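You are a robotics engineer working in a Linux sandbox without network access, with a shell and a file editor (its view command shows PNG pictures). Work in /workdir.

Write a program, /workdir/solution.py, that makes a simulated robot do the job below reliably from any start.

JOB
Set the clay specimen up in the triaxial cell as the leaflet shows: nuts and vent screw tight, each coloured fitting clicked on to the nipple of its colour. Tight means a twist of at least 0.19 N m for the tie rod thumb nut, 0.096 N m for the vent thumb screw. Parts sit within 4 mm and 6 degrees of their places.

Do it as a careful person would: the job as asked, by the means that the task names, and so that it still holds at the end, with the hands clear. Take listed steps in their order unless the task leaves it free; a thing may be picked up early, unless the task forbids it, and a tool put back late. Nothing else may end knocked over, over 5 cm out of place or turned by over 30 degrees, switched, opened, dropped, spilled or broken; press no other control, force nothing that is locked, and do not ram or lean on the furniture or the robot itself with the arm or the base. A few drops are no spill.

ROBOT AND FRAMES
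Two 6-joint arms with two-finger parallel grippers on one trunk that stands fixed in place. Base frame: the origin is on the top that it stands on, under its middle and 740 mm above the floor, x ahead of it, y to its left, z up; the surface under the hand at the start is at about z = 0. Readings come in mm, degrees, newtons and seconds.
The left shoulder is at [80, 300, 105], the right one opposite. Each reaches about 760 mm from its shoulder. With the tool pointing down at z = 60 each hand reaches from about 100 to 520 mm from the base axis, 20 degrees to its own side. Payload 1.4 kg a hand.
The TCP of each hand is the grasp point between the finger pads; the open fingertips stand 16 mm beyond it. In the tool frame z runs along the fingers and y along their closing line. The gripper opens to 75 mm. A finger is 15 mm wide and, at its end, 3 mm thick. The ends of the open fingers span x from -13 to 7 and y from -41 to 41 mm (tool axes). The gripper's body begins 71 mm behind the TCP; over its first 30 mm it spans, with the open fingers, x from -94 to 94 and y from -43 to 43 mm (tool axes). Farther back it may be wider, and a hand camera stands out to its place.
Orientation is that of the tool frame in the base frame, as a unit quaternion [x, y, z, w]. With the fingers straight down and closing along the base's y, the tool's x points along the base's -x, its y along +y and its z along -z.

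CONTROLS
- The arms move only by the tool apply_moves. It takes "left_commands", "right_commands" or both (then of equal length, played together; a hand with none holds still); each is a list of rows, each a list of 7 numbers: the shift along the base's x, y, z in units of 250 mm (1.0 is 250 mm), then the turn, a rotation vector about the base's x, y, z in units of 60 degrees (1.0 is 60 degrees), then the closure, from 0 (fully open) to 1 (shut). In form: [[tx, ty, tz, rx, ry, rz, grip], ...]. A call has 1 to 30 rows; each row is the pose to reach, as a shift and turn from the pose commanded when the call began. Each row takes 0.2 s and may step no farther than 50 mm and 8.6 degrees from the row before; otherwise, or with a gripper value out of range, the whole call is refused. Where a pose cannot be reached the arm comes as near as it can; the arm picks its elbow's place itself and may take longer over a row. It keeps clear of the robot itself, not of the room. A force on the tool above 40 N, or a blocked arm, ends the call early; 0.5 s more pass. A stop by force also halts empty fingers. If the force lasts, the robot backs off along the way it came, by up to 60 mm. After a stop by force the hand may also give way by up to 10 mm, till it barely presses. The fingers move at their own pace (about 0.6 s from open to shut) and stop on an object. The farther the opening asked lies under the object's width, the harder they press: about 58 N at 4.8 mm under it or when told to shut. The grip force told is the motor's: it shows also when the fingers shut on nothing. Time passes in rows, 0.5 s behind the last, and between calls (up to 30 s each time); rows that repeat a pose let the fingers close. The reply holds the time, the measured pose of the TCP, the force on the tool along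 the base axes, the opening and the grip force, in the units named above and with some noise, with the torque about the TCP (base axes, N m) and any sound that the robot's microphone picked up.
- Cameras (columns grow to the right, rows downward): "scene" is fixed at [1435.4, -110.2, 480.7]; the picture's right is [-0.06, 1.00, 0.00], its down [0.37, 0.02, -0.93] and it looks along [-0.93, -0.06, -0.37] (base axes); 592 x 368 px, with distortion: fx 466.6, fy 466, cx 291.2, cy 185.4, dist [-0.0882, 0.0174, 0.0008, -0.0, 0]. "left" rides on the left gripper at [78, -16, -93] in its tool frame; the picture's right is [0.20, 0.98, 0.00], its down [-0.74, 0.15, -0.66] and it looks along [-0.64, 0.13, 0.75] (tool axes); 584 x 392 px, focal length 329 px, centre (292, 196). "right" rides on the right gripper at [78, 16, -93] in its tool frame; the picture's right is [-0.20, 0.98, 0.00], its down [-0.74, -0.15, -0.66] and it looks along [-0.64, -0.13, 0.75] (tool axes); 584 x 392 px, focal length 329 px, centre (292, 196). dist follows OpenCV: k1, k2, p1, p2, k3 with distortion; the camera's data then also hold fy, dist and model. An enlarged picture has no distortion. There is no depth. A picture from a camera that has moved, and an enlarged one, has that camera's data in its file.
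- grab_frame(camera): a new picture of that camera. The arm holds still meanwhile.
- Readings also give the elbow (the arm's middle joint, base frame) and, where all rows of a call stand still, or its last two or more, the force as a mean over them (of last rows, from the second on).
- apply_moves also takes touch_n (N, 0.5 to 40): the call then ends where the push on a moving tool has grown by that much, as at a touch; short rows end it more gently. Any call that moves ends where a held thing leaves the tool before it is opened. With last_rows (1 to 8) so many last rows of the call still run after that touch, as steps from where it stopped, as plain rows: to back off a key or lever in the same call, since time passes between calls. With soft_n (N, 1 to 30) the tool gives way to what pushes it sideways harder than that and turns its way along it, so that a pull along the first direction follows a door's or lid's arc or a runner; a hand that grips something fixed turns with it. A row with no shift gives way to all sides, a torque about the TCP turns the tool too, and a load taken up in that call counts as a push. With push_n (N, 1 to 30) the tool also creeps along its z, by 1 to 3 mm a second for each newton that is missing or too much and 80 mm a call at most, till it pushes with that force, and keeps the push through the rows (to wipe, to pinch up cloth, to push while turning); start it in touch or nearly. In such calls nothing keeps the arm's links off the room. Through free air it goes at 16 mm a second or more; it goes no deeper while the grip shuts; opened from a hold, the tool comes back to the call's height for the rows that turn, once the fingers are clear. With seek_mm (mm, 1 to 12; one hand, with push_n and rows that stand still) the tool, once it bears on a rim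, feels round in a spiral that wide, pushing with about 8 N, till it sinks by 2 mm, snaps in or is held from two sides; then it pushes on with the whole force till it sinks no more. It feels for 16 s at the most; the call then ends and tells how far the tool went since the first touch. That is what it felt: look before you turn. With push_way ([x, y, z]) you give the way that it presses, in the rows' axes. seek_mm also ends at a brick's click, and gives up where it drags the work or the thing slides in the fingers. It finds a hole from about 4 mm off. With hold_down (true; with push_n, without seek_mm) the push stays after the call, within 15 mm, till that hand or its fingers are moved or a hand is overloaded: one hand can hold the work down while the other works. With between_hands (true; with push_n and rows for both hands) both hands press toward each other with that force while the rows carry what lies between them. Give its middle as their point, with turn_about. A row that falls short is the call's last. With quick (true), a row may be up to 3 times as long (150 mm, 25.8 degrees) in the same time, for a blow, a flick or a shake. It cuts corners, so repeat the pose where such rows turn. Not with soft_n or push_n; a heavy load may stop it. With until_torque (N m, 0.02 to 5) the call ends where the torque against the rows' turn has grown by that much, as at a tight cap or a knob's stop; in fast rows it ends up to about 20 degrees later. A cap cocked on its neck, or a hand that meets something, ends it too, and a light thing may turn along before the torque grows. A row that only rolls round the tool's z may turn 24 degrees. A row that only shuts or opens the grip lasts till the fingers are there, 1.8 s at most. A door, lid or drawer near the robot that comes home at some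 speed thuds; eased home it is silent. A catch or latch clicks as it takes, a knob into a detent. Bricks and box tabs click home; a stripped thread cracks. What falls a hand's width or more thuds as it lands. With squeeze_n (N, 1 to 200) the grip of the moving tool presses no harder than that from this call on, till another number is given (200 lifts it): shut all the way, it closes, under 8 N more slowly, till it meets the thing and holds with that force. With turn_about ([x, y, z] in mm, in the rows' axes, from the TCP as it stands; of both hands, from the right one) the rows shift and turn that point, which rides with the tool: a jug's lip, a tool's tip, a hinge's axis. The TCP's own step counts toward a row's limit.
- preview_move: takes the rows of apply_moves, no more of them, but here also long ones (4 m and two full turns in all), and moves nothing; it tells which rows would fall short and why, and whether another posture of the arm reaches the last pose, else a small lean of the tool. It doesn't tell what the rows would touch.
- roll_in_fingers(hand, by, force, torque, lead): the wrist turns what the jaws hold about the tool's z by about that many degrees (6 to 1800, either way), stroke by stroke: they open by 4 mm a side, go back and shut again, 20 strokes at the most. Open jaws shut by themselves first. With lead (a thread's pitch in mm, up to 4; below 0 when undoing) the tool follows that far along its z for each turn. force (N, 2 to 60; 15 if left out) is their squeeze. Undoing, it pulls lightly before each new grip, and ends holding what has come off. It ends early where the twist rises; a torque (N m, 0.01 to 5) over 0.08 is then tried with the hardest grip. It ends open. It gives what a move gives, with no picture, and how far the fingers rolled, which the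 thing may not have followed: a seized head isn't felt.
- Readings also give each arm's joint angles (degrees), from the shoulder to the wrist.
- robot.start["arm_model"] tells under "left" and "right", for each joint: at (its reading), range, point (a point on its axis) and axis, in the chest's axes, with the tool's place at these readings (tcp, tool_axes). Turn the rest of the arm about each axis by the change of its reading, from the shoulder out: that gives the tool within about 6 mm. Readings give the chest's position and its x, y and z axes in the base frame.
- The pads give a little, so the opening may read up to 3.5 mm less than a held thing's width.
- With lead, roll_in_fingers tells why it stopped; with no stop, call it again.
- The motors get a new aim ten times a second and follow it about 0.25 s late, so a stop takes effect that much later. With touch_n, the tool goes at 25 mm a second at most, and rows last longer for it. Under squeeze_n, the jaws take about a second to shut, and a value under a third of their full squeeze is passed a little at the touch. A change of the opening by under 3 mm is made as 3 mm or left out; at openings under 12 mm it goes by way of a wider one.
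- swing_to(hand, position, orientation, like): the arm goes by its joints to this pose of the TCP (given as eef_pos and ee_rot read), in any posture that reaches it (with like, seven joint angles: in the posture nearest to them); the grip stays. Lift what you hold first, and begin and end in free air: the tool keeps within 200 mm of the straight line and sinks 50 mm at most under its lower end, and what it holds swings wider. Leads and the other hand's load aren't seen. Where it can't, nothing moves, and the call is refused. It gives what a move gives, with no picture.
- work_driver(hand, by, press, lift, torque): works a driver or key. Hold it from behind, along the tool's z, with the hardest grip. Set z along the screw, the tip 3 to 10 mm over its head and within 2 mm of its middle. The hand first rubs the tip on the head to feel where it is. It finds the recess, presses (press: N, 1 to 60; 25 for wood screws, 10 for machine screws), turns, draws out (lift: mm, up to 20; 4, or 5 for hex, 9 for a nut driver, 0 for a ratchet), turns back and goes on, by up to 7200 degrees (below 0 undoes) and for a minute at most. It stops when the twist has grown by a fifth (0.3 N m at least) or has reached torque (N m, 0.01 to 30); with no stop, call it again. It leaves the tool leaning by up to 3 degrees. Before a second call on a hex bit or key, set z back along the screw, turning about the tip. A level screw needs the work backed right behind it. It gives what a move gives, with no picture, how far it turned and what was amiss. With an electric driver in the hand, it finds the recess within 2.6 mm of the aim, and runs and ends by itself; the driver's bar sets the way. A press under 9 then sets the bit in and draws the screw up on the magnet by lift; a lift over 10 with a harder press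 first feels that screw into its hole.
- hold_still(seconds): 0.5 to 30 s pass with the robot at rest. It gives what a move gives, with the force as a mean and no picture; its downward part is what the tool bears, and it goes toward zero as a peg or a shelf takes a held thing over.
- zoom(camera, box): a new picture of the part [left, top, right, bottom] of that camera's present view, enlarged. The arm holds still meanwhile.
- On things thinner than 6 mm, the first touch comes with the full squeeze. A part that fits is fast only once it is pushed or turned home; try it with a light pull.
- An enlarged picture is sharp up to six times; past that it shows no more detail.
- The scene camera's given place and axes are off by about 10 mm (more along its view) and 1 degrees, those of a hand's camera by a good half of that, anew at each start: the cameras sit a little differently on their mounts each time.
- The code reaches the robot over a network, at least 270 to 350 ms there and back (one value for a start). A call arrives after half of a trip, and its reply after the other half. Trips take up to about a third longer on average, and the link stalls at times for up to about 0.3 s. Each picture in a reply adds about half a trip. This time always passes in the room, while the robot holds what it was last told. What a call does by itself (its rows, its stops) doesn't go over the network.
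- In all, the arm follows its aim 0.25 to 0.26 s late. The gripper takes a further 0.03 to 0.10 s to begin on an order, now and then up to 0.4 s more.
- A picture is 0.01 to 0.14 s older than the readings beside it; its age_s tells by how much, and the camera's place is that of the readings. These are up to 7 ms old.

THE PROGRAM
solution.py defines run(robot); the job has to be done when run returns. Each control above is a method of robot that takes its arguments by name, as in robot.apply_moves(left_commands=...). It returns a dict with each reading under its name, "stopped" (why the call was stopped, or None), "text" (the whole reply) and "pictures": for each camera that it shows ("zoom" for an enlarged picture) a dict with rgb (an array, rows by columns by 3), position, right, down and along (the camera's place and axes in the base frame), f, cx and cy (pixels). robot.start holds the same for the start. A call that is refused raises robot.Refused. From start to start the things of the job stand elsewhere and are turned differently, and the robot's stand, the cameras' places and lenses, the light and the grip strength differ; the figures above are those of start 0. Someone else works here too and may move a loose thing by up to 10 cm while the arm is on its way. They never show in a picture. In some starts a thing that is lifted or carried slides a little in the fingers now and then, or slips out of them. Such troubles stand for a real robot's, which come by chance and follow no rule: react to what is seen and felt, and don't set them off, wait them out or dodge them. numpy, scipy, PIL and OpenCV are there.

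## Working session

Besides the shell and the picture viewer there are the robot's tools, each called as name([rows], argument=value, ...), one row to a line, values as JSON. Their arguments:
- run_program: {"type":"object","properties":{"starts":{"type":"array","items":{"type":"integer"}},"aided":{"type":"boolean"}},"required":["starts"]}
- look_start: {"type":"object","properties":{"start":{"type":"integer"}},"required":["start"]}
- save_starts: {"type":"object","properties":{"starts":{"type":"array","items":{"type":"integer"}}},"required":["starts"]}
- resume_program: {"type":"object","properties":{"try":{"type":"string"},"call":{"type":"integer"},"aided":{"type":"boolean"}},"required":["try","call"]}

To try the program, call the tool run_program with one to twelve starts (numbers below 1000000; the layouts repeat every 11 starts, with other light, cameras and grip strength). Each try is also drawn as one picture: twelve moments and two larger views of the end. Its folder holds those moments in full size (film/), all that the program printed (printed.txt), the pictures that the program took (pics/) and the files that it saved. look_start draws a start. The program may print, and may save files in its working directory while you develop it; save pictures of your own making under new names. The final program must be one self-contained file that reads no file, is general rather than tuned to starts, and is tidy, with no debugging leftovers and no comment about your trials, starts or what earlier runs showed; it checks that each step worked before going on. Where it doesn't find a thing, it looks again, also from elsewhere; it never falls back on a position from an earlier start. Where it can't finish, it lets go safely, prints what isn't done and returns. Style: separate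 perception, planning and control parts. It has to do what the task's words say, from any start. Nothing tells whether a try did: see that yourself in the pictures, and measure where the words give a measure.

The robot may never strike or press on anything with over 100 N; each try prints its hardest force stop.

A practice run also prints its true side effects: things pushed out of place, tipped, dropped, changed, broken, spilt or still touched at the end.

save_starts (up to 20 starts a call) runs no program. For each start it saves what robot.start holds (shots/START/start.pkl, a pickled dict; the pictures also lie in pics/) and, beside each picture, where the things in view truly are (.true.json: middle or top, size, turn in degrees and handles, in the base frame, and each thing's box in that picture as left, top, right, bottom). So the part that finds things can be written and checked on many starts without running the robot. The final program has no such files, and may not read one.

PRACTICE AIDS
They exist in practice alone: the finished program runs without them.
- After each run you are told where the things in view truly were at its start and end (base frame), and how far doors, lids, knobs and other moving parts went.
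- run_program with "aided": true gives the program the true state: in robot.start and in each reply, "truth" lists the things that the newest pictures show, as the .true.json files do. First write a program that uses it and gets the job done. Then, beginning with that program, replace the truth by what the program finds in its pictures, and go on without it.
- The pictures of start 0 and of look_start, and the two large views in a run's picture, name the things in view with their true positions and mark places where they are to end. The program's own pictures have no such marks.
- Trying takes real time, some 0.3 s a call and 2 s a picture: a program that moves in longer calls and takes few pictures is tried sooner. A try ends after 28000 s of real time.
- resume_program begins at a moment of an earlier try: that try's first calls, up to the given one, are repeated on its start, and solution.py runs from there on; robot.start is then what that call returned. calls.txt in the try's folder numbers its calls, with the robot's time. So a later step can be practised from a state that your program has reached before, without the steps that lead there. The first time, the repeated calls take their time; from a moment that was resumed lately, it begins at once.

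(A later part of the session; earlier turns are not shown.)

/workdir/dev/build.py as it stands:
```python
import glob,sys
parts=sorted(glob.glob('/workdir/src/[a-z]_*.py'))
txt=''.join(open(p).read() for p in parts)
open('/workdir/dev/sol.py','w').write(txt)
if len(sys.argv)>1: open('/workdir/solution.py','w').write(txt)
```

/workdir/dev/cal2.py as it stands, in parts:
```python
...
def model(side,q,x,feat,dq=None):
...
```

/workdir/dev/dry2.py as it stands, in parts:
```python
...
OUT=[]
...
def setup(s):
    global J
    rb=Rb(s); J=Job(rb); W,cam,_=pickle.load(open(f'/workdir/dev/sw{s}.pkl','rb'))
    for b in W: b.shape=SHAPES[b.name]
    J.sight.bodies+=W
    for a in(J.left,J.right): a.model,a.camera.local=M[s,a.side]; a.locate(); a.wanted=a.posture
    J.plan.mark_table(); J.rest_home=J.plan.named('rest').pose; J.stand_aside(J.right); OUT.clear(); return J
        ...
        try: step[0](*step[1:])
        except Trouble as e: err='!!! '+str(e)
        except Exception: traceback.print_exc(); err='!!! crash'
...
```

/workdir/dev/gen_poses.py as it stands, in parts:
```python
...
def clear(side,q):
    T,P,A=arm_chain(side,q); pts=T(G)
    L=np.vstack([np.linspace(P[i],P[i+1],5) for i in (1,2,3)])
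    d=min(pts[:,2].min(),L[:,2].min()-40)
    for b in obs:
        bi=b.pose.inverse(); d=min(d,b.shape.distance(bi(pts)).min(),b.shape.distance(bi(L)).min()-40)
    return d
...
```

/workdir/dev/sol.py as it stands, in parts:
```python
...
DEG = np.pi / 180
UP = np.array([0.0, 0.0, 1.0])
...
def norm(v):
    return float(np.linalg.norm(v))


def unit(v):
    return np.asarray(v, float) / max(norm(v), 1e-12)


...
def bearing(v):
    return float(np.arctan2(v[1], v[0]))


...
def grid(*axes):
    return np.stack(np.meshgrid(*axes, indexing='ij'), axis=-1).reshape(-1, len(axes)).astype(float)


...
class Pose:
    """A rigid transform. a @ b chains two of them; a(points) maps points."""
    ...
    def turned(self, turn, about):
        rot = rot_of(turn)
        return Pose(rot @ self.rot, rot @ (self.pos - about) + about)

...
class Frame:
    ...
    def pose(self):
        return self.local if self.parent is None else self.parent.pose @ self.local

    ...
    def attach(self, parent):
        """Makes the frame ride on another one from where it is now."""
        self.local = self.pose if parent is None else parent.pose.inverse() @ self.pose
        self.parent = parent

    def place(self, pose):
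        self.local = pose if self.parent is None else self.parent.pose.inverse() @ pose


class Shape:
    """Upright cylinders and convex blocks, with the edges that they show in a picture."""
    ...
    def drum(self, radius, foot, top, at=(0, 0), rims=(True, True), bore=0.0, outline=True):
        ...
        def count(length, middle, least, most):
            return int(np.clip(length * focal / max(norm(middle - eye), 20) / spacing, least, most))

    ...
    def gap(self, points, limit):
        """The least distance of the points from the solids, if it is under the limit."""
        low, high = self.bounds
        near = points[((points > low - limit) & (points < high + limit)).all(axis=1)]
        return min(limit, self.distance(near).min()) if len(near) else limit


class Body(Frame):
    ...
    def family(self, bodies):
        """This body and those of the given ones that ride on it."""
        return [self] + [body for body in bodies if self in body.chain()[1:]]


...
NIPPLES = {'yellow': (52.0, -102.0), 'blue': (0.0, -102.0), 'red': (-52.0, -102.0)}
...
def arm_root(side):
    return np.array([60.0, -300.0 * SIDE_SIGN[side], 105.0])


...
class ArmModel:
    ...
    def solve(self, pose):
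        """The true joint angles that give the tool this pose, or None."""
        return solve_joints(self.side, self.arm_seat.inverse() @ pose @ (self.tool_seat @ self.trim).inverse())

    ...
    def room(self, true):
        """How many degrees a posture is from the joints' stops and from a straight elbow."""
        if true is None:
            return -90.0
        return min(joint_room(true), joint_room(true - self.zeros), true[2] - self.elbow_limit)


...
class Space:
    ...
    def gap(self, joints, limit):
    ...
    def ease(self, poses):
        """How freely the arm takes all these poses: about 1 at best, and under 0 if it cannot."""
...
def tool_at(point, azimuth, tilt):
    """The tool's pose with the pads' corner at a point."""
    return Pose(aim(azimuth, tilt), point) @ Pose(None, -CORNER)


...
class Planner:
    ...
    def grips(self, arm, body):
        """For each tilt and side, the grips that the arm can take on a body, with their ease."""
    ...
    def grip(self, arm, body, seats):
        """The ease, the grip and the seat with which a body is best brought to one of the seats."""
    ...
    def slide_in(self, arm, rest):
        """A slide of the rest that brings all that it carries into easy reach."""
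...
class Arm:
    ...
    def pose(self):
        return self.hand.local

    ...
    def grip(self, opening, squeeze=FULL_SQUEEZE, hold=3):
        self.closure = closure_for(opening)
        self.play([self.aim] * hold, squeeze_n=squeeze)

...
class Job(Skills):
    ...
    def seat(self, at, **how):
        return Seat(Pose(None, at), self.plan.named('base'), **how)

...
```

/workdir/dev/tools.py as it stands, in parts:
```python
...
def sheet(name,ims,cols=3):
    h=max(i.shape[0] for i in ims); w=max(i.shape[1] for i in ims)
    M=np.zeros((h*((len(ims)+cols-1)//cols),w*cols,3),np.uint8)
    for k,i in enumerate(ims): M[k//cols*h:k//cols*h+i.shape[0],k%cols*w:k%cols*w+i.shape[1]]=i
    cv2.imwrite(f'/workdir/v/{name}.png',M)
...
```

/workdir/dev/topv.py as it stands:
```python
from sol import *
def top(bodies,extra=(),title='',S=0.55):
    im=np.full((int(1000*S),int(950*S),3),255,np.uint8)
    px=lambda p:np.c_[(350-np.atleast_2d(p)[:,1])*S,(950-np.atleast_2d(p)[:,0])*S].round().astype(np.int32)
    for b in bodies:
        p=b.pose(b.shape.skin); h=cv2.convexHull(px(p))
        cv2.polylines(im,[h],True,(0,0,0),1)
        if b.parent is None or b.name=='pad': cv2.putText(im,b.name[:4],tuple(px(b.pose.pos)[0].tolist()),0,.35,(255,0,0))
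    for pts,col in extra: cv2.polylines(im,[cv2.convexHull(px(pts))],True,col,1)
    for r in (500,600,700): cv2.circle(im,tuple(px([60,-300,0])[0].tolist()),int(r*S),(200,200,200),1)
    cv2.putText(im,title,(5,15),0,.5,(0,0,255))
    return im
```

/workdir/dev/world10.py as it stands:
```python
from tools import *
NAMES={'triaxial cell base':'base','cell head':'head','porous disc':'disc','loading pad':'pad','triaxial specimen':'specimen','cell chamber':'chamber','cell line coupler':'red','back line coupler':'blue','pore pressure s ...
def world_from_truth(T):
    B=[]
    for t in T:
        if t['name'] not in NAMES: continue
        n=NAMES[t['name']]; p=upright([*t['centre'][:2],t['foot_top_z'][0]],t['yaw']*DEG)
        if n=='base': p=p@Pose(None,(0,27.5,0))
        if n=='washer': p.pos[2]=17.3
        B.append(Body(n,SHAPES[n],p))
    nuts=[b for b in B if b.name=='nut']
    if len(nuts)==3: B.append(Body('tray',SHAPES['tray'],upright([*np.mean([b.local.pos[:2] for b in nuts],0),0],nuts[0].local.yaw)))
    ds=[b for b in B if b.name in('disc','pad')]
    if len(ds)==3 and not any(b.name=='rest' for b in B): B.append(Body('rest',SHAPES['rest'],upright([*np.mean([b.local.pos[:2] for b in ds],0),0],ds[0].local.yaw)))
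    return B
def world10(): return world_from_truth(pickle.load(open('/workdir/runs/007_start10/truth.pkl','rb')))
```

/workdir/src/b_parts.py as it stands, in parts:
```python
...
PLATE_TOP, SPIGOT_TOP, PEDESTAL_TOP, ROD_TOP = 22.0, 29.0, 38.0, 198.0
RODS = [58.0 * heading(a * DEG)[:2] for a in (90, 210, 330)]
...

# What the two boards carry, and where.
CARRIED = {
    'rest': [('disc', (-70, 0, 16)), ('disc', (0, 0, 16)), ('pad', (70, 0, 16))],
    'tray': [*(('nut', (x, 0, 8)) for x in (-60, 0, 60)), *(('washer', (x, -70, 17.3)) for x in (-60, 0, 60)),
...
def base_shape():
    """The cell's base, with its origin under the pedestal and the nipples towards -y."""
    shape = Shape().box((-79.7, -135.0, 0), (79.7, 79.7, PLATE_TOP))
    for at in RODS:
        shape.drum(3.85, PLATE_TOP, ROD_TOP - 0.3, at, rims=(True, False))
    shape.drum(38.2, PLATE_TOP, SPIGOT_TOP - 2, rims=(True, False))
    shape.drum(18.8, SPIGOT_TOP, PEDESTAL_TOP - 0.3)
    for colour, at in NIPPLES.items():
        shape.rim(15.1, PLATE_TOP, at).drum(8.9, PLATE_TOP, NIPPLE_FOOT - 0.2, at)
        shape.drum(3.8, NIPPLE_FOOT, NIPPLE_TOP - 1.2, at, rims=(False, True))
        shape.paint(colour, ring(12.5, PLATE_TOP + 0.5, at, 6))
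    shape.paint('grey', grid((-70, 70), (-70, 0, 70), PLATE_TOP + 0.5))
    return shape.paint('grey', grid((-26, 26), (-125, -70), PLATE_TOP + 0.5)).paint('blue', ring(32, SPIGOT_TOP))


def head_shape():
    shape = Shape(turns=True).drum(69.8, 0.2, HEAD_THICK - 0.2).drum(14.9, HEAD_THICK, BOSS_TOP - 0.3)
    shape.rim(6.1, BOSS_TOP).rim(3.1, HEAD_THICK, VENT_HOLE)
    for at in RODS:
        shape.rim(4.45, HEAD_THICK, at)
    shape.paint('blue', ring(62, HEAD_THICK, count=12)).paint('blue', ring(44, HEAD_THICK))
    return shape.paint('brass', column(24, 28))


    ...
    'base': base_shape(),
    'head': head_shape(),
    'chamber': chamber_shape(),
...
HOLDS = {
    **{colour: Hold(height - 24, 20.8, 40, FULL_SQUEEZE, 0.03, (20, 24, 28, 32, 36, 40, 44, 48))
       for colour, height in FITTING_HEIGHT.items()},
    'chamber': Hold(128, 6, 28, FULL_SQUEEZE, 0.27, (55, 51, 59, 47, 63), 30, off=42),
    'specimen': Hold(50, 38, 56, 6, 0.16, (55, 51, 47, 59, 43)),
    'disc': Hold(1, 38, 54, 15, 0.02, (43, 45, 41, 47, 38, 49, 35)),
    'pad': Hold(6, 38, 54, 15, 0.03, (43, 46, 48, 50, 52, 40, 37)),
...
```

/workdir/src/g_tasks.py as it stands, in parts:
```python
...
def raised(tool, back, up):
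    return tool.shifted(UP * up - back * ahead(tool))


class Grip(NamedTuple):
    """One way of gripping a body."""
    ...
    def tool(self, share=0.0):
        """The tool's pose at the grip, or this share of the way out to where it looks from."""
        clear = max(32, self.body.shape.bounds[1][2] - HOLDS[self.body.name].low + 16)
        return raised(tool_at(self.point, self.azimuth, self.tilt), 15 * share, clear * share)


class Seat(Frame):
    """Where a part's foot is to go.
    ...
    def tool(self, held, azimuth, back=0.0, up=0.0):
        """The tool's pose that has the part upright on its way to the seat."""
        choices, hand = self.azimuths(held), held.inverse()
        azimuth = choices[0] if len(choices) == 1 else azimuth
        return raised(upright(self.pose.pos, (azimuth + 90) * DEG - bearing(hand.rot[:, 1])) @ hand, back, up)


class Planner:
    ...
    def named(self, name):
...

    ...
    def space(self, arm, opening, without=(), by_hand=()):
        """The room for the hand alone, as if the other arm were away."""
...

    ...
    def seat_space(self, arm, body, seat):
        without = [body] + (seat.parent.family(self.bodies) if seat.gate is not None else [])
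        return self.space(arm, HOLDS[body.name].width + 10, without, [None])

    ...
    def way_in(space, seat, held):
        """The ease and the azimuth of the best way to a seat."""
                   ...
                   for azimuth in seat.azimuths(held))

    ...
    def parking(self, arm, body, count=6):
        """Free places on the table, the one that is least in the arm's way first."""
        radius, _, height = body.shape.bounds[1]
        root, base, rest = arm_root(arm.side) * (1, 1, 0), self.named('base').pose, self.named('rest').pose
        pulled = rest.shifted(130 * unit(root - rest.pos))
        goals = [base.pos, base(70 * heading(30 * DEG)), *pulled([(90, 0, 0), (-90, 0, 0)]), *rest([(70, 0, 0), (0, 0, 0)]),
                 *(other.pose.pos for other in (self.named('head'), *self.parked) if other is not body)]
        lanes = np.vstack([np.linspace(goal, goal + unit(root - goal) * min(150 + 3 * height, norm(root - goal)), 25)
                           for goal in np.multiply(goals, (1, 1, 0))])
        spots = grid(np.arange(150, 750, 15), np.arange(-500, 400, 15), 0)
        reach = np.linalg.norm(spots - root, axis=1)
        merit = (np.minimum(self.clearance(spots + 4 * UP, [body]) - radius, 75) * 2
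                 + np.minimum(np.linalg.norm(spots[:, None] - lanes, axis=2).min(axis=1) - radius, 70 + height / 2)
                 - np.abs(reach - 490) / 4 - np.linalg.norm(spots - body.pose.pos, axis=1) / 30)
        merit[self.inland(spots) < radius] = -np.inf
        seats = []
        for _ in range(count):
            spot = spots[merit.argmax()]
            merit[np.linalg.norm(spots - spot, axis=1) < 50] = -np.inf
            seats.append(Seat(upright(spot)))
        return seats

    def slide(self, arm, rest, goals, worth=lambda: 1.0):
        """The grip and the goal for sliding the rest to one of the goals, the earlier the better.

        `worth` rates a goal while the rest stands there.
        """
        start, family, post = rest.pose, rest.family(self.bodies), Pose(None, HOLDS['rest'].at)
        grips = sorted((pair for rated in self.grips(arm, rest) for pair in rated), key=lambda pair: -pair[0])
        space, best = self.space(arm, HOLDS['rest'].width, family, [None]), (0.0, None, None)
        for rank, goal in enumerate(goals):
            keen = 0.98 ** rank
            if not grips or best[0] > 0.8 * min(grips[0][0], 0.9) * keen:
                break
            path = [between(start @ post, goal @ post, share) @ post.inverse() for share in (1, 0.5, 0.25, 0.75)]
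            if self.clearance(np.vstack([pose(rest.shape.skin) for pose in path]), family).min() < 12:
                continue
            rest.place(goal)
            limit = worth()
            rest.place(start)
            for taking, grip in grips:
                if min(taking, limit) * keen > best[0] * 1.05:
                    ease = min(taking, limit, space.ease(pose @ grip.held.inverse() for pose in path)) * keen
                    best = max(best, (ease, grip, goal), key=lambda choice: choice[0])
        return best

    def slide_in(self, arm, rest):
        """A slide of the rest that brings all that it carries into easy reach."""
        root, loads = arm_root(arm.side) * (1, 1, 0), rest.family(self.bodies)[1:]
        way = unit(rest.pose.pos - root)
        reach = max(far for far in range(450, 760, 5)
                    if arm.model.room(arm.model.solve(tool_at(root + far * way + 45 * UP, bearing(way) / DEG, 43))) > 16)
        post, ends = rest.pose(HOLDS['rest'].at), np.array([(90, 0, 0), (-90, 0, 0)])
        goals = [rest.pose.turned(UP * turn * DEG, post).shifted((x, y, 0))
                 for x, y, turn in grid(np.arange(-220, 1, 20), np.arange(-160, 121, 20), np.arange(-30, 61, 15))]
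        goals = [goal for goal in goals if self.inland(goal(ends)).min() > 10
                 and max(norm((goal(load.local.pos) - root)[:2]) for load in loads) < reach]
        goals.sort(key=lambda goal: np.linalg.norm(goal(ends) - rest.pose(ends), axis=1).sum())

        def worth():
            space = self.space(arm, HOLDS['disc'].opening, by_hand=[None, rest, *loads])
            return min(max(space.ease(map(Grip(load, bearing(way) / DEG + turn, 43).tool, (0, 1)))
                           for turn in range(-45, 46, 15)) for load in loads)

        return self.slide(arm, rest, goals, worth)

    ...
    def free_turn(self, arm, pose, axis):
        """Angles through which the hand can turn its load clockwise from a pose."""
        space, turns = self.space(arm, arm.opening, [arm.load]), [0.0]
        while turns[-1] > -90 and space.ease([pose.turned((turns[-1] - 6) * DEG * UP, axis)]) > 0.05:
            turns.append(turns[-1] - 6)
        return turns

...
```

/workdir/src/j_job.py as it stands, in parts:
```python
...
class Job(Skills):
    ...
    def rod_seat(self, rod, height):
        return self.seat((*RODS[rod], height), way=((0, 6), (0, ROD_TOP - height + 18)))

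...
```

View /workdir/v/top.png

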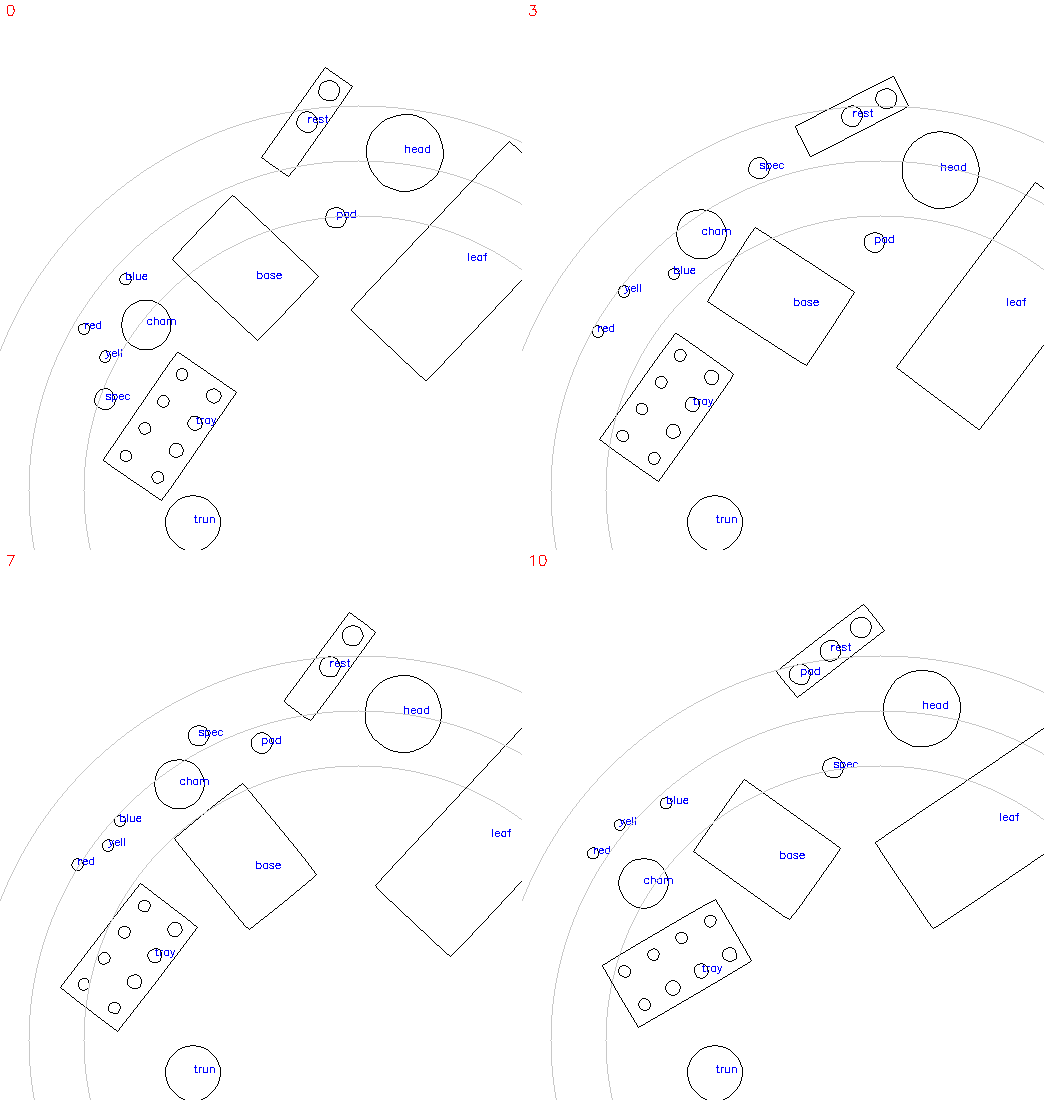

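```bash
cd /workdir; export OMP_NUM_THREADS=1; python3 - <<'E'
import re
def sub(f,a,b,n=1):
    s=open('src/'+f).read(); assert s.count(a)>=1,(f,a); open('src/'+f,'w').write(s.replace(a,b) if n==0 else s.replace(a,b,n))
sub('b_parts.py','''    for at in RODS:
        shape.drum(3.85, PLATE_TOP, ROD_TOP - 0.3, at, rims=(True, False))
''','')
sub('b_parts.py','''def head_shape():''','''def rods_shape():
    shape = Shape()
    for at in RODS:
        shape.drum(3.85, PLATE_TOP, ROD_TOP - 0.3, at, rims=(True, False))
    return shape


def head_shape():''')
sub('b_parts.py',"""    'head': head_shape(),""","""    'rods': rods_shape(),
    'head': head_shape(),""")
sub('b_parts.py',"""# What the two boards carry, and where.
CARRIED = {
""","""# What the base and the two boards carry, and where.
CARRIED = {
    'base': [('rods', (0, 0, 0))],
""")
sub('g_tasks.py',"return self.space(arm, HOLDS[body.name].width + 10, without, [None])","return self.space(arm, HOLDS[body.name].width + 10, without, [None, seat.parent])")
sub('g_tasks.py',"""        seats = []
        for _ in range(count):""","""        seats = [Seat(Pose(None, (-58, 58, PLATE_TOP)), self.named('base'))] * (body.name == 'pad')
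        for _ in range(count):""")
E
cat > dev/ed.py <<'E'
def sub(f,a,b,n=1):
    p='/workdir/src/'+f; s=open(p).read(); assert s.count(a)>=1,(f,a); assert n==0 or s.count(a)==1,('ambiguous',f,a); open(p,'w').write(s.replace(a,b))
E
sed -i "s/    J.sight.bodies+=W/    J.sight.bodies+=W+[Body('rods',SHAPES['rods'],Pose(),next(b for b in W if b.name=='base'))]/" dev/dry2.py
python3 dev/build.py; cd dev; time timeout 500 python3 dry2.py -v 11
```

```text
== layout 0
  the red fitting: 1s 0.65 az-42 t48 ->az-36 
  the blue fitting: 1s 0.91 az-42 t40 ->az-36 
  the yellow fitting: 1s 1.00 az-30 t32 ->az-36 aside 
  setting the chamber aside: 0s 0.99 az6 t55 s1 @[360. 145.] ->az60 
  setting the specimen aside: 1s 0.99 az12 t55 @[240. 160.] ->az66 
  setting the loading pad aside: 1s 0.87 az12 t46 @[ 555. -260.] ->az6 
  drawing the disc rest nearer: 1s NONE !!! find_again rest
  cpu 6 sim 239 calls 143
real	0m6.090s
user	0m6.024s
sys	0m0.054s
```

```bash
cd /workdir/dev; export OMP_NUM_THREADS=1; cat > d1.py <<'E'
import dry2; from dry2 import *
from topv import top; from tools import sheet
ims=[]
for s in range(11,22):
    J=setup(s); P=J.plan; a=J.right
    for c in NIPPLES: b=P.named(c); b.place(P.named('base').pose@Pose(None,(*NIPPLES[c],26)))
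    for n in ('chamber','specimen'): b=P.named(n); b.place(Pose(None,(300,300,0)))
    b=P.named('pad'); out=[]
    for at in ((-58,58),(-58,40),(58,58),(-60,-62),(60,-62)):
        P.grip(a,b,[Seat(Pose(None,(*at,22)),P.named('base'))]); out.append(OUT.pop())
    print(s%11,out)
E
timeout 500 python3 d1.py
```

```text
0 ['0.30 az12 t43', '0.41 az24 t50', '0.82 az12 t46', 'NONE', 'NONE']
1 ['0.19 az18 t46', '0.29 az18 t50', '0.79 az18 t48', 'NONE', 'NONE']
2 ['0.57 az12 t52', '0.34 az12 t48', '0.73 az12 t50', 'NONE', 'NONE']
3 ['0.54 az12 t50', '0.30 az12 t52', '0.93 az12 t50', 'NONE', 'NONE']
4 ['0.43 az30 t48', '0.25 az30 t50', '0.84 az12 t43', 'NONE', 'NONE']
5 ['0.43 az12 t43', '0.55 az24 t50', '0.78 az18 t46', 'NONE', 'NONE']
6 ['0.65 az36 t48', '0.61 az36 t52', '0.74 az30 t46', 'NONE', 'NONE']
7 ['0.57 az6 t52', '0.59 az6 t52', '0.76 az6 t52', 'NONE', 'NONE']
8 ['0.60 az12 t52', '0.36 az12 t52', '0.63 az12 t52', 'NONE', 'NONE']
9 ['0.14 az12 t52', '0.18 az12 t52', '0.19 az12 t52', 'NONE', 'NONE']
10 ['NONE', 'NONE', 'NONE', 'NONE', 'NONE']
```

```bash
cd /workdir/dev; export OMP_NUM_THREADS=1; python3 - <<'E'
from ed import sub
sub('g_tasks.py',"""        seats = [Seat(Pose(None, (-58, 58, PLATE_TOP)), self.named('base'))] * (body.name == 'pad')
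""","""        seats = []
""")
sub('g_tasks.py','''        """Free places on the table, the one that is least in the arm's way first."""
''','''        """Free places, the one that is least in the arm's way first."""
        if body.name == 'pad':
            return [Seat(Pose(None, (x, 56, PLATE_TOP)), self.named('base')) for x in (58, -58)]
''')
E
python3 build.py; time timeout 550 python3 dry2.py -v 11
```

```text
== layout 0
  the red fitting: 1s 0.65 az-42 t48 ->az-36 
  the blue fitting: 1s 0.91 az-42 t40 ->az-36 
  the yellow fitting: 1s 1.00 az-30 t32 ->az-36 aside 
  setting the chamber aside: 1s 0.99 az6 t55 s1 @[360. 145.] ->az60 
  setting the specimen aside: 1s 0.99 az12 t55 @[240. 160.] ->az66 
  setting the loading pad aside: 2s 0.80 az12 t46 ->az0 
  drawing the disc rest nearer: 2s 0.01 az36 t44 [ 729. -208.],145->[ 575. -218.],-155 
  the lower disc: 0s 0.74 az12 t43 0.74 az24 t43 0.74 az12 t43 !!! the right arm does not reach that far
  cpu 8 sim 272 calls 152
real	0m8.274s
user	0m8.208s
sys	0m0.032s
```

```bash
cd /workdir/dev; export OMP_NUM_THREADS=1; cat > d1.py <<'E'
import dry2; from dry2 import *
from topv import top; from tools import sheet
def prep(s):
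    J=setup(s); P=J.plan; a=J.right; base=P.named('base')
    for c in NIPPLES: b=P.named(c); b.place(base.pose@Pose(None,(*NIPPLES[c],26)))
    for n,y in (('chamber',360),('specimen',240)): b=P.named(n); b.place(Pose(None,(y,150,0)))
    b=P.named('pad'); b.attach(base); b.local=Pose(None,(58,56,22))
    return J,P,a,P.named('rest')
if __name__=='__main__':
  ims=[]
  for s in range(11,22):
    J,P,a,rest=prep(s)
    g=sorted((p for r in P.grips(a,rest) for p in r),key=lambda p:-p[0])
    root=arm_root('right')*(1,1,0); way=unit(rest.pose.pos-root)
    reach=[max(far for far in range(450, 760, 5) if a.model.room(a.model.solve(tool_at(root + far * way + z * UP, bearing(way) / DEG, t))) > m) for z,t,m in((45,43,16),(45,47,10),(17,49,6))]
    e,gr,goal=P.slide_in(a,rest)
    print(s%11,reach,[round(norm((l.pose.pos-root)[:2])) for l in rest.family(P.bodies)[1:]],[(round(e,2),x.azimuth,x.tilt) for e,x in g[:2]],OUT); OUT.clear()
    ims.append(top(J.sight.bodies,[(goal(rest.shape.skin),(0,0,255))] if goal else [],str(s%11),.4))
  sheet('top',ims,4)
E
timeout 500 python3 d1.py
```

```text
0 [605, 635, 655] [728, 675] [(np.float64(0.94), np.float64(24.0), 47), (np.float64(0.86), np.float64(30.0), 47)] ['0.01 az36 t44 [ 729. -208.],145->[ 575. -218.],-155']
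1 [605, 635, 660] [733, 684] [(np.float64(0.81), np.float64(18.0), 49), (np.float64(0.8), np.float64(12.0), 49)] ['0.29 az24 t47 [ 730. -160.],144->[ 583. -186.],174']
2 [620, 645, 670] [718, 687] [(np.float64(0.72), np.float64(12.0), 49), (np.float64(0.66), np.float64(18.0), 49)] ['0.06 az6 t49 [ 743. -219.],121->[ 595. -216.],166']
3 [620, 650, 670] [712, 681] [(np.float64(0.8), np.float64(12.0), 49), (np.float64(0.8), np.float64(6.0), 49)] ['0.31 az36 t51 [ 739. -249.],117->[ 662. -215.],102']
4 [615, 640, 665] [684, 637] [(np.float64(0.98), np.float64(18.0), 40), (np.float64(0.95), np.float64(24.0), 40)] ['0.51 az36 t40 [ 689. -203.],139->[ 609. -203.],139']
5 [605, 635, 655] [702, 659] [(np.float64(0.94), np.float64(24.0), 47), (np.float64(0.91), np.float64(30.0), 47)] ['0.06 az24 t44 [ 713. -209.],133->[ 575. -240.],178']
6 [620, 645, 665] [704, 664] [(np.float64(0.9), np.float64(36.0), 47), (np.float64(0.87), np.float64(42.0), 47)] ['0.24 az-24 t51 [ 711. -172.],134->[ 637. -163.],119']
7 [580, 610, 635] [735, 681] [(np.float64(0.56), np.float64(6.0), 49), (np.float64(0.55), np.float64(12.0), 49)] ['0.29 az12 t49 [ 739. -249.],144->[ 567. -233.],159']
8 [615, 640, 665] [693, 677] [(np.float64(0.41), np.float64(12.0), 51), (np.float64(0.4), np.float64(18.0), 51)] ['0.19 az24 t51 [ 731. -214.],108->[ 628. -206.],123']
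9 [590, 625, 645] [737, 697] [(np.float64(0.22), np.float64(12.0), 52), (np.float64(0.22), np.float64(6.0), 52)] ['0.05 az6 t52 [ 753. -227.],128->[ 575. -238.],158']
10 [555, 590, 620] [751, 713] [] ['NONE']
```

View /workdir/v/top.png

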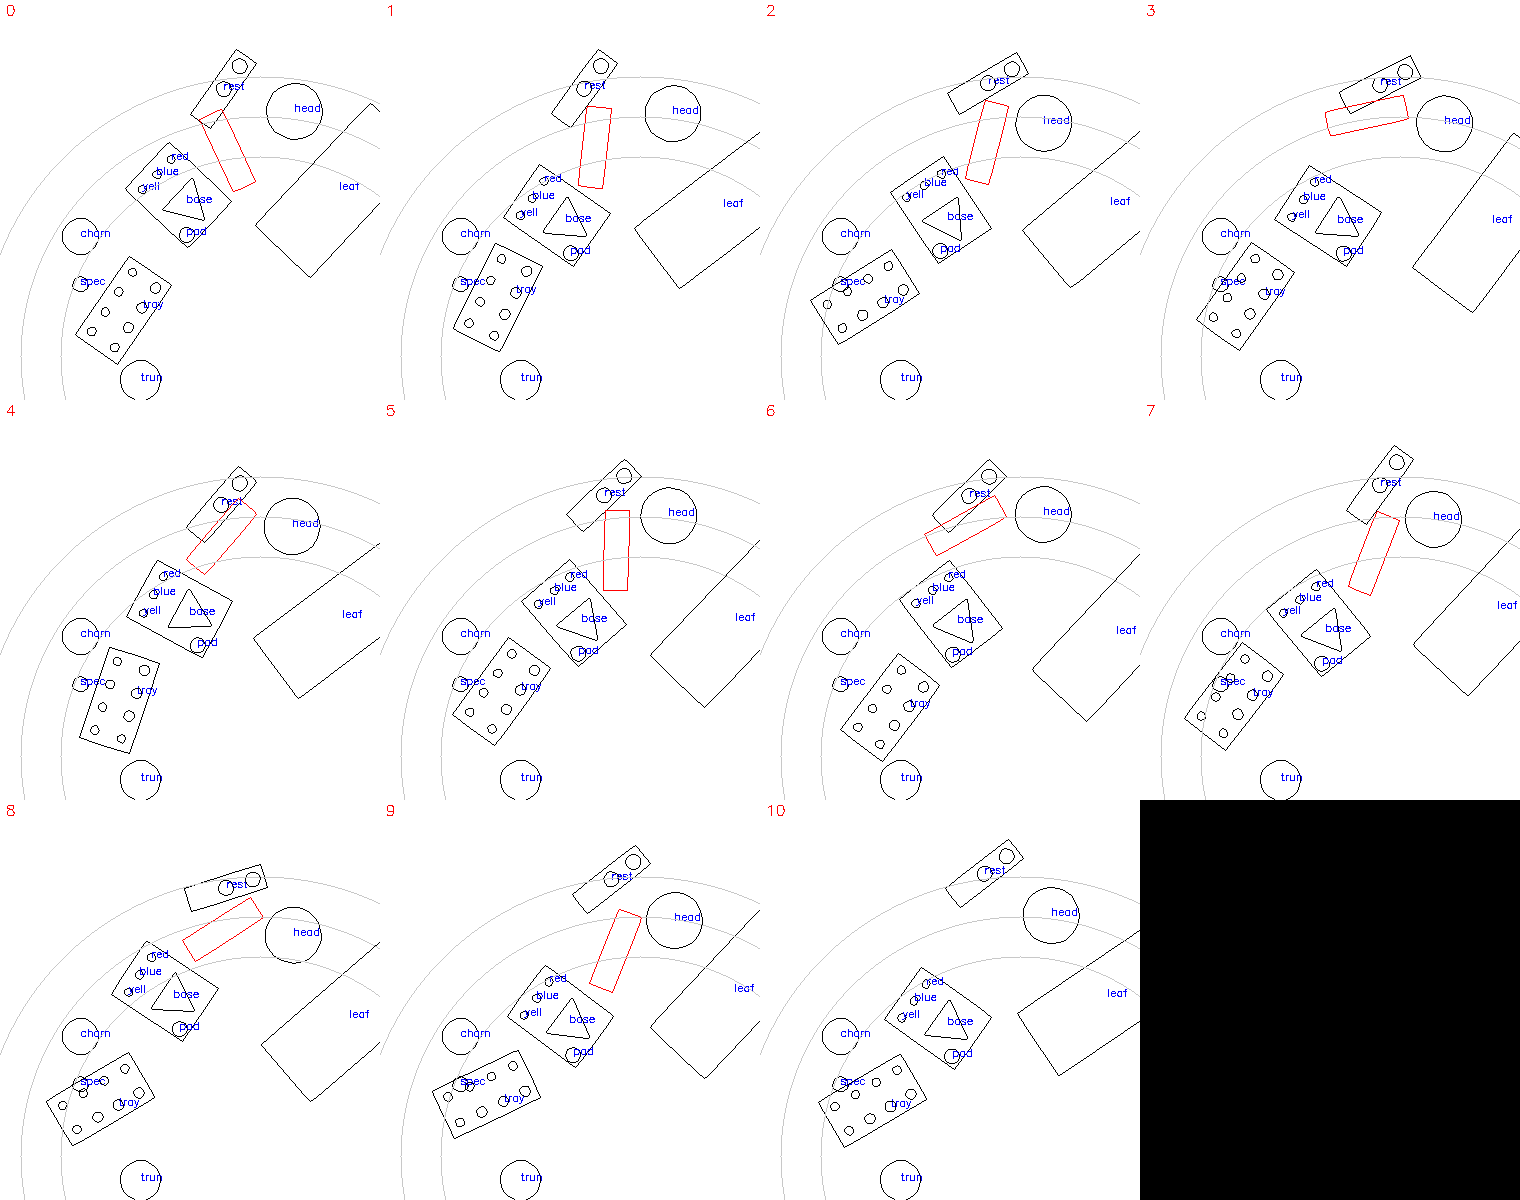

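```bash
cd /workdir/dev; export OMP_NUM_THREADS=1; python3 - <<'E'
from ed import sub
sub('b_parts.py',"(43, 45, 41, 47, 38, 49, 35)","(43, 45, 47, 49, 51, 41, 38)")
sub('g_tasks.py',"tool_at(root + far * way + 45 * UP, bearing(way) / DEG, 43))) > 16)","tool_at(root + far * way + 17 * UP, bearing(way) / DEG, 49))) > 8)")
sub('g_tasks.py',"""            return min(max(space.ease(map(Grip(load, bearing(way) / DEG + turn, 43).tool, (0, 1)))
                           for turn in range(-45, 46, 15)) for load in loads)""","""            return min(max(space.ease(map(Grip(load, bearing(way) / DEG + turn, tilt).tool, (0, 1)))
                           for turn, tilt in grid(np.arange(-45, 46, 15), (43, 46, 49))) for load in loads)""")
sub('g_tasks.py',"np.arange(-220, 1, 20), np.arange(-160, 121, 20), np.arange(-30, 61, 15))","np.arange(-210, 1, 15), np.arange(-120, 121, 20), np.arange(-48, 49, 12))")
sub('g_tasks.py',"keen = 0.98 ** rank","keen = 1 - 0.5 * rank / len(goals)")
E
python3 build.py; time timeout 500 python3 d1.py
```

```text
0 [605, 635, 655] [728, 675] [(np.float64(0.94), np.float64(24.0), 47), (np.float64(0.86), np.float64(30.0), 47)] ['0.82 az30 t47 [ 729. -208.],145->[ 631. -215.],157']
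1 [605, 635, 660] [733, 684] [(np.float64(0.81), np.float64(18.0), 49), (np.float64(0.8), np.float64(12.0), 49)] ['0.63 az36 t49 [ 730. -160.],144->[ 660. -211.],132']
2 [620, 645, 670] [718, 687] [(np.float64(0.72), np.float64(12.0), 49), (np.float64(0.66), np.float64(18.0), 49)] ['0.70 az12 t49 [ 743. -219.],121->[ 664. -210.],133']
3 [620, 650, 670] [712, 681] [(np.float64(0.8), np.float64(12.0), 49), (np.float64(0.8), np.float64(6.0), 49)] ['0.76 az12 t49 [ 739. -249.],117->[ 696. -235.],105']
4 [615, 640, 665] [684, 637] [(np.float64(0.98), np.float64(18.0), 40), (np.float64(0.95), np.float64(24.0), 40)] ['0.89 az36 t40 [ 689. -203.],139->[ 664. -213.],127']
5 [605, 635, 655] [702, 659] [(np.float64(0.94), np.float64(24.0), 47), (np.float64(0.91), np.float64(30.0), 47)] ['0.77 az24 t47 [ 713. -209.],133->[ 624. -225.],157']
6 [620, 645, 665] [704, 664] [(np.float64(0.9), np.float64(36.0), 47), (np.float64(0.87), np.float64(42.0), 47)] ['0.71 az36 t47 [ 711. -172.],134->[ 666. -192.],134']
7 [580, 610, 635] [735, 681] [(np.float64(0.56), np.float64(6.0), 49), (np.float64(0.55), np.float64(12.0), 49)] ['0.53 az6 t49 [ 739. -249.],144->[ 611. -236.],156']
8 [615, 640, 665] [693, 677] [(np.float64(0.41), np.float64(12.0), 51), (np.float64(0.4), np.float64(18.0), 51)] ['0.40 az18 t51 [ 731. -214.],108->[ 702. -217.],96']
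9 [590, 625, 645] [737, 697] [(np.float64(0.22), np.float64(12.0), 52), (np.float64(0.22), np.float64(6.0), 52)] ['0.21 az18 t52 [ 753. -227.],128->[ 643. -217.],140']
10 [555, 590, 620] [751, 713] [] ['NONE']
real	0m10.836s
user	0m10.746s
sys	0m0.036s
```

View /workdir/v/top.png

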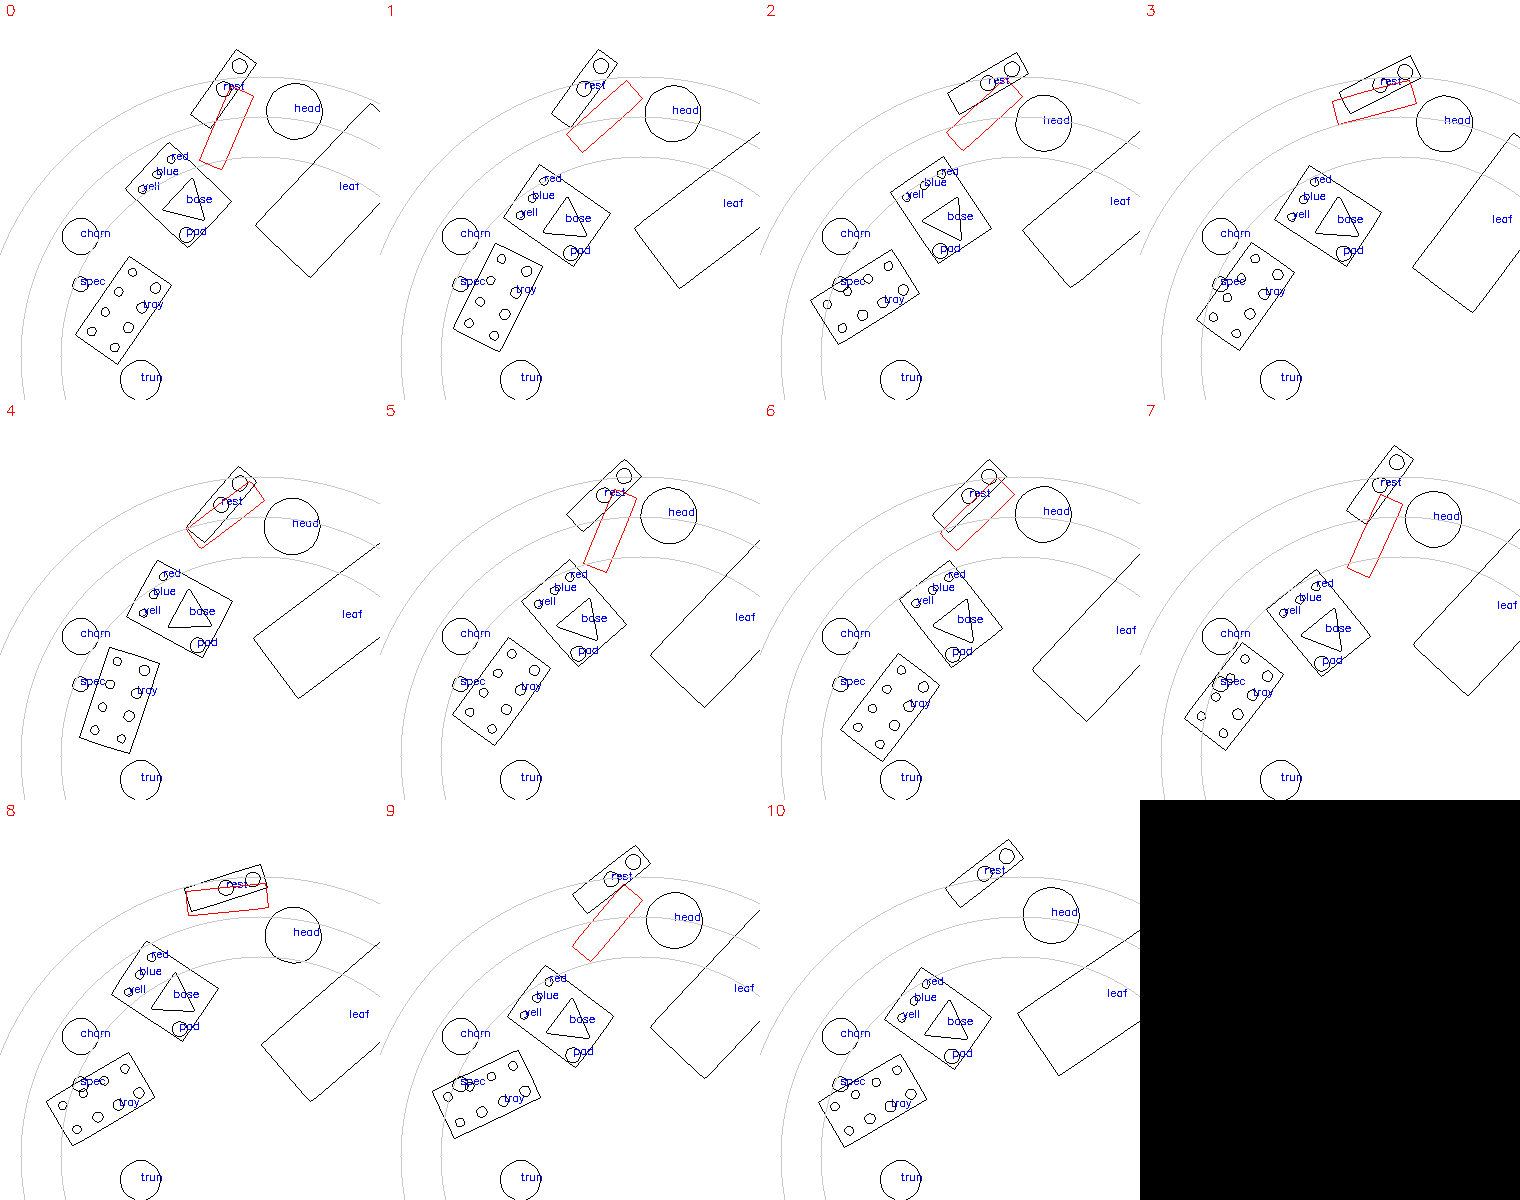

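```bash
cd /workdir/dev; export OMP_NUM_THREADS=1; python3 - <<'E'
from ed import sub
sub('g_tasks.py',"best[0] > 0.8 * min(grips[0][0], 0.9) * keen","best[0] > 0.75 * grips[0][0] * keen")
sub('g_tasks.py',"""            limit = worth()
""","""            keen *= worth()
""")
sub('g_tasks.py',"if min(taking, limit) * keen > best[0] * 1.05:","if taking * keen > best[0] * 1.05:")
sub('g_tasks.py',"min(taking, limit, space.ease(","min(taking, space.ease(")
E
sed -i "s/except Trouble as e: err='!!! '+str(e)/except Trouble as e: err='!!! '+str(e)+' '+'>'.join(f'{f.name}' for f in traceback.extract_tb(e.__traceback__)[1:])/" dry2.py
python3 build.py; time timeout 550 python3 dry2.py -v 11
```

```text
== layout 0
  the red fitting: 1s 0.65 az-42 t48 ->az-36 
  the blue fitting: 1s 0.91 az-42 t40 ->az-36 
  the yellow fitting: 1s 1.00 az-30 t32 ->az-36 aside 
  setting the chamber aside: 0s 0.99 az6 t55 s1 @[360. 145.] ->az60 
  setting the specimen aside: 1s 0.99 az12 t55 @[240. 160.] ->az66 
  setting the loading pad aside: 2s 0.80 az12 t46 ->az0 
  drawing the disc rest nearer: 3s 0.81 az30 t47 [ 729. -208.],145->[ 631. -215.],157 
  the lower disc: 1s 0.72 az6 t49 0.74 az6 t43 0.74 az6 t43 ->az347 
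  the specimen: 10s 0.73 az66 t47 ->az347 
  the upper disc: 1s 0.72 az6 t49 ->az347 
  the loading pad: 0s 0.73 az-12 t43 ->az347 
  putting the disc rest back: 1s 0.81 az42 t47 [ 631. -215.],157->[ 729. -208.],145 
  the chamber: 1s 0.23 az54 t59 s-1 ->az0 
  the head: 1s 0.54 az0 t52 ->az8 EYE[444. 114. 242.] 
  washer 1: 3s 0.08 az54 t30 0.08 az66 t30 0.08 az78 t45 0.08 az66 t30 ->az24 
  washer 2: 2s 0.08 az54 t38 0.08 az84 t38 0.08 az54 t38 ->az18 
  washer 3: 1s 0.07 az84 t38 ->az24 
  starting nut 1: 4s 0.58 az54 t34 0.58 az66 t34 0.57 az126 t34 0.58 az66 t34 ->az24 
  running nut 1 down: 1s arc(46, -36, 78) 
  starting nut 2: 2s 0.53 az54 t38 0.52 az114 t38 0.53 az54 t38 ->az24 !!! the right arm does not reach that far start_nut>catch_thread>rise_from>line>postures
  cpu 38 sim 879 calls 537
real	0m38.624s
user	0m38.228s
sys	0m0.066s
```

```bash
cd /workdir/dev; export OMP_NUM_THREADS=1; python3 - <<'E'
from ed import sub
sub('j_job.py',"way=((0, 6), (0, ROD_TOP - height + 18))","way=((0, 18), (0, ROD_TOP - height + 18))")
sub('g_tasks.py',"space.ease([pose.turned((turns[-1] - 6) * DEG * UP, axis)]) > 0.05:","space.ease(\n                raised(pose.turned((turns[-1] - 6) * DEG * UP, axis), 0, up) for up in (0, 32)) > 0.1:")
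E
python3 build.py; cat > d2.py <<'E'
from d1 import *
for s in (11,13,18,21):
    J,P,a,rest=prep(s)
    for n in('specimen','pad'): P.bodies.remove(P.named(n))
    b=P.named('chamber'); clear = ROD_TOP - PLATE_TOP + 16
    seat=J.seat((0, 0, PLATE_TOP), way=((0, 0), (0, 40), (0, clear + 5))); sp=P.seat_space(a,b,seat)
    for t in (47,51,55,59,63,67,71):
      for side in(1,-1):
        g=Grip(b,50,t,side); e,az=P.way_in(sp,seat,g.held)
        az=az if e>0 else 9
        q=[a.model.solve(seat.tool(g.held,az,*w)) for w in seat.way]
        print(s%11,t,side,round(e,2),az,[(round(a.model.room(x)),round(sp.gap(x,30))) for x in q],q[-1].round())
E
timeout 550 python3 d2.py
```

```text
Traceback (most recent call last):
  File "/workdir/dev/d2.py", line 12, in <module>
    print(s%11,t,side,round(e,2),az,[(round(a.model.room(x)),round(sp.gap(x,30))) for x in q],q[-1].round())
                                                                   ~~~~~~^^^^^^
  File "/workdir/dev/sol.py", line 1351, in gap
    tool, (root, shoulder, elbow, bend, wrist, _), axes = self.model.chain(joints)
                                                          ~~~~~~~~~~~~~~~~^^^^^^^^
  File "/workdir/dev/sol.py", line 1284, in chain
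    tool, points, axes = arm_chain(self.side, true)
                         ~~~~~~~~~^^^^^^^^^^^^^^^^^
  File "/workdir/dev/sol.py", line 1102, in arm_chain
    sign, q = SIDE_SIGN[side], np.asarray(joints) * DEG
                               ~~~~~~~~~~~~~~~~~~~^~~~~
TypeError: unsupported operand type(s) for *: 'NoneType' and 'float'
```

```bash
cd /workdir/dev; export OMP_NUM_THREADS=1; sed -i 's/(round(a.model.room(x)),round(sp.gap(x,30))) for x in q\],q\[-1\].round())/x is not None and (round(a.model.room(x)),round(sp.gap(x,30))) for x in q],q[-1] is not None and q[-1].round())/; s/for s in (11,13,18,21)/for s in (11,18,21)/' d2.py; timeout 550 python3 d2.py
```

```text
0 47 1 -1.0 9 [(56, -4), (46, -1), False] False
0 47 -1 -1.0 9 [(59, 0), (50, 23), False] False
0 51 1 -1.0 9 [(62, -4), (53, -1), False] False
0 51 -1 -1.0 9 [(63, 0), (56, 20), (1, 30)] [ 24.  15.  42.  74. 101.   9.]
0 55 1 0.17 36.0 [(58, 5), (64, 9), (14, 30)] [29.  8. 55. 63. 84. -4.]
0 55 -1 0.23 0.0 [(59, 6), (60, 14), (11, 30)] [ 28.   9.  52.  68. 112.  17.]
0 59 1 0.18 36.0 [(53, 5), (62, 10), (24, 30)] [29.  3. 65. 55. 83. -4.]
0 59 -1 0.23 0.0 [(54, 6), (63, 12), (21, 30)] [ 29.   4.  62.  59. 114.  16.]
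0 63 1 0.22 30.0 [(49, 5), (57, 6), (31, 30)] [31. -1. 72. 47. 91.  1.]
0 63 -1 0.22 0.0 [(50, 6), (58, 9), (30, 30)] [ 30.  -1.  71.  51. 116.  15.]
0 67 1 0.26 30.0 [(44, 6), (52, 7), (39, 30)] [31. -5. 80. 39. 91.  1.]
0 67 -1 0.27 60.0 [(40, 8), (40, 9), (13, 30)] [  6.  15.  54.  58.  42. -29.]
0 71 1 0.3 30.0 [(40, 7), (47, 7), (46, 30)] [31. -9. 87. 32. 91.  1.]
0 71 -1 0.28 60.0 [(37, 8), (37, 10), (23, 30)] [  5.  11.  64.  47.  39. -25.]
7 47 1 -1.0 9 [(50, -4), (41, 0), (-28, 30)] [ 45.  22.  25.  93. 115.  27.]
7 47 -1 -1.0 9 [(53, -3), (45, 26), (-4, 30)] [ 30.   6.  49.  81. 105.  15.]
7 51 1 0.14 30.0 [(54, 5), (53, 9), (4, 30)] [40.  2. 58. 71. 98.  7.]
7 51 -1 -1.0 9 [(52, -6), (50, 23), (6, 30)] [ 31.   0.  59.  73. 107.  14.]
7 55 1 0.17 24.0 [(50, 5), (58, 6), (11, 30)] [ 43.  -1.  64.  65. 105.  11.]
7 55 -1 0.16 -6.0 [(52, 5), (47, 15), (7, 30)] [ 39.  -0.  61.  76. 125.  30.]
7 59 1 0.22 24.0 [(46, 6), (55, 6), (19, 30)] [ 44.  -6.  72.  57. 107.  11.]
7 59 -1 0.2 54.0 [(52, 6), (52, 7), (9, 30)] [ 12.   2.  63.  65.  55. -25.]
7 63 1 0.27 24.0 [(41, 6), (50, 7), (26, 30)] [ 44. -10.  80.  50. 108.  10.]
7 63 -1 0.25 54.0 [(48, 7), (49, 7), (17, 30)] [ 11.  -2.  71.  58.  53. -23.]
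7 67 1 0.31 24.0 [(36, 7), (45, 8), (33, 30)] [ 45. -14.  86.  43. 109.   9.]
7 67 -1 0.29 54.0 [(44, 7), (47, 8), (25, 30)] [ 10.  -6.  78.  50.  50. -21.]
7 71 1 0.34 24.0 [(32, 8), (40, 9), (39, 30)] [ 46. -18.  93.  36. 110.   8.]
7 71 -1 0.31 54.0 [(39, 8), (44, 9), (32, 30)] [  8. -10.  85.  42.  48. -19.]
10 47 1 -1.0 9 [(44, -5), (34, 2), False] False
10 47 -1 -1.0 9 [(52, 6), (43, 19), (-17, 30)] [ 28.   8.  46.  81. 104.  13.]
10 51 1 -1.0 9 [(49, -5), (39, 1), (-22, 30)] [ 44.  14.  41.  80. 116.  24.]
10 51 -1 -1.0 9 [(54, 6), (48, 17), (-7, 30)] [ 29.   2.  57.  72. 105.  13.]
10 55 1 0.09 42.0 [(49, 7), (53, 8), (3, 30)] [32. -3. 66. 63. 82. -6.]
10 55 -1 0.07 12.0 [(49, 3), (53, 16), (3, 30)] [ 28.  -3.  66.  64. 103.   9.]
10 59 1 0.28 42.0 [(44, 7), (53, 9), (11, 30)] [32. -8. 74. 56. 81. -5.]
10 59 -1 0.15 6.0 [(45, 5), (54, 11), (9, 30)] [ 32.  -7.  73.  59. 112.  14.]
10 63 1 0.3 42.0 [(39, 7), (48, 10), (18, 30)] [ 31. -12.  81.  49.  80.  -5.]
10 63 -1 0.15 6.0 [(40, 5), (49, 9), (17, 30)] [ 33. -11.  80.  52. 114.  13.]
10 67 1 0.3 42.0 [(35, 7), (43, 10), (25, 30)] [ 31. -16.  88.  42.  80.  -4.]
10 67 -1 0.15 6.0 [(36, 5), (44, 7), (23, 30)] [ 34. -15.  87.  45. 115.  12.]
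10 71 1 0.3 42.0 [(30, 7), (39, 11), (31, 30)] [ 31. -20.  94.  35.  79.  -4.]
10 71 -1 0.16 66.0 [(29, 6), (30, 12), (8, 30)] [  5.   2.  72.  52.  34. -31.]
```

```bash
cd /workdir; grep -l -i chamber runs/*/solution.py | tr '\n' ' '; echo; grep -n -i -B1 -A14 "def .*chamber\|def wall" dev/exp.py | head -80; for r in 025 026 027; do ls -d runs/$r*; done
```

```text
runs/007_start10/solution.py runs/008_start10/solution.py runs/008_start21/solution.py runs/020_start10/solution.py runs/040_start10/solution.py runs/041_start10/solution.py runs/042_start10/solution.py runs/043_start10/solution.py runs/044_start10/solution.py runs/045_start10/solution.py runs/046_start10/solution.py runs/047_start10/solution.py runs/055_start10/solution.py runs/056_start10/solution.py runs/059_start10/solution.py 
runs/025_start10
runs/026_start10
runs/027_start10
```

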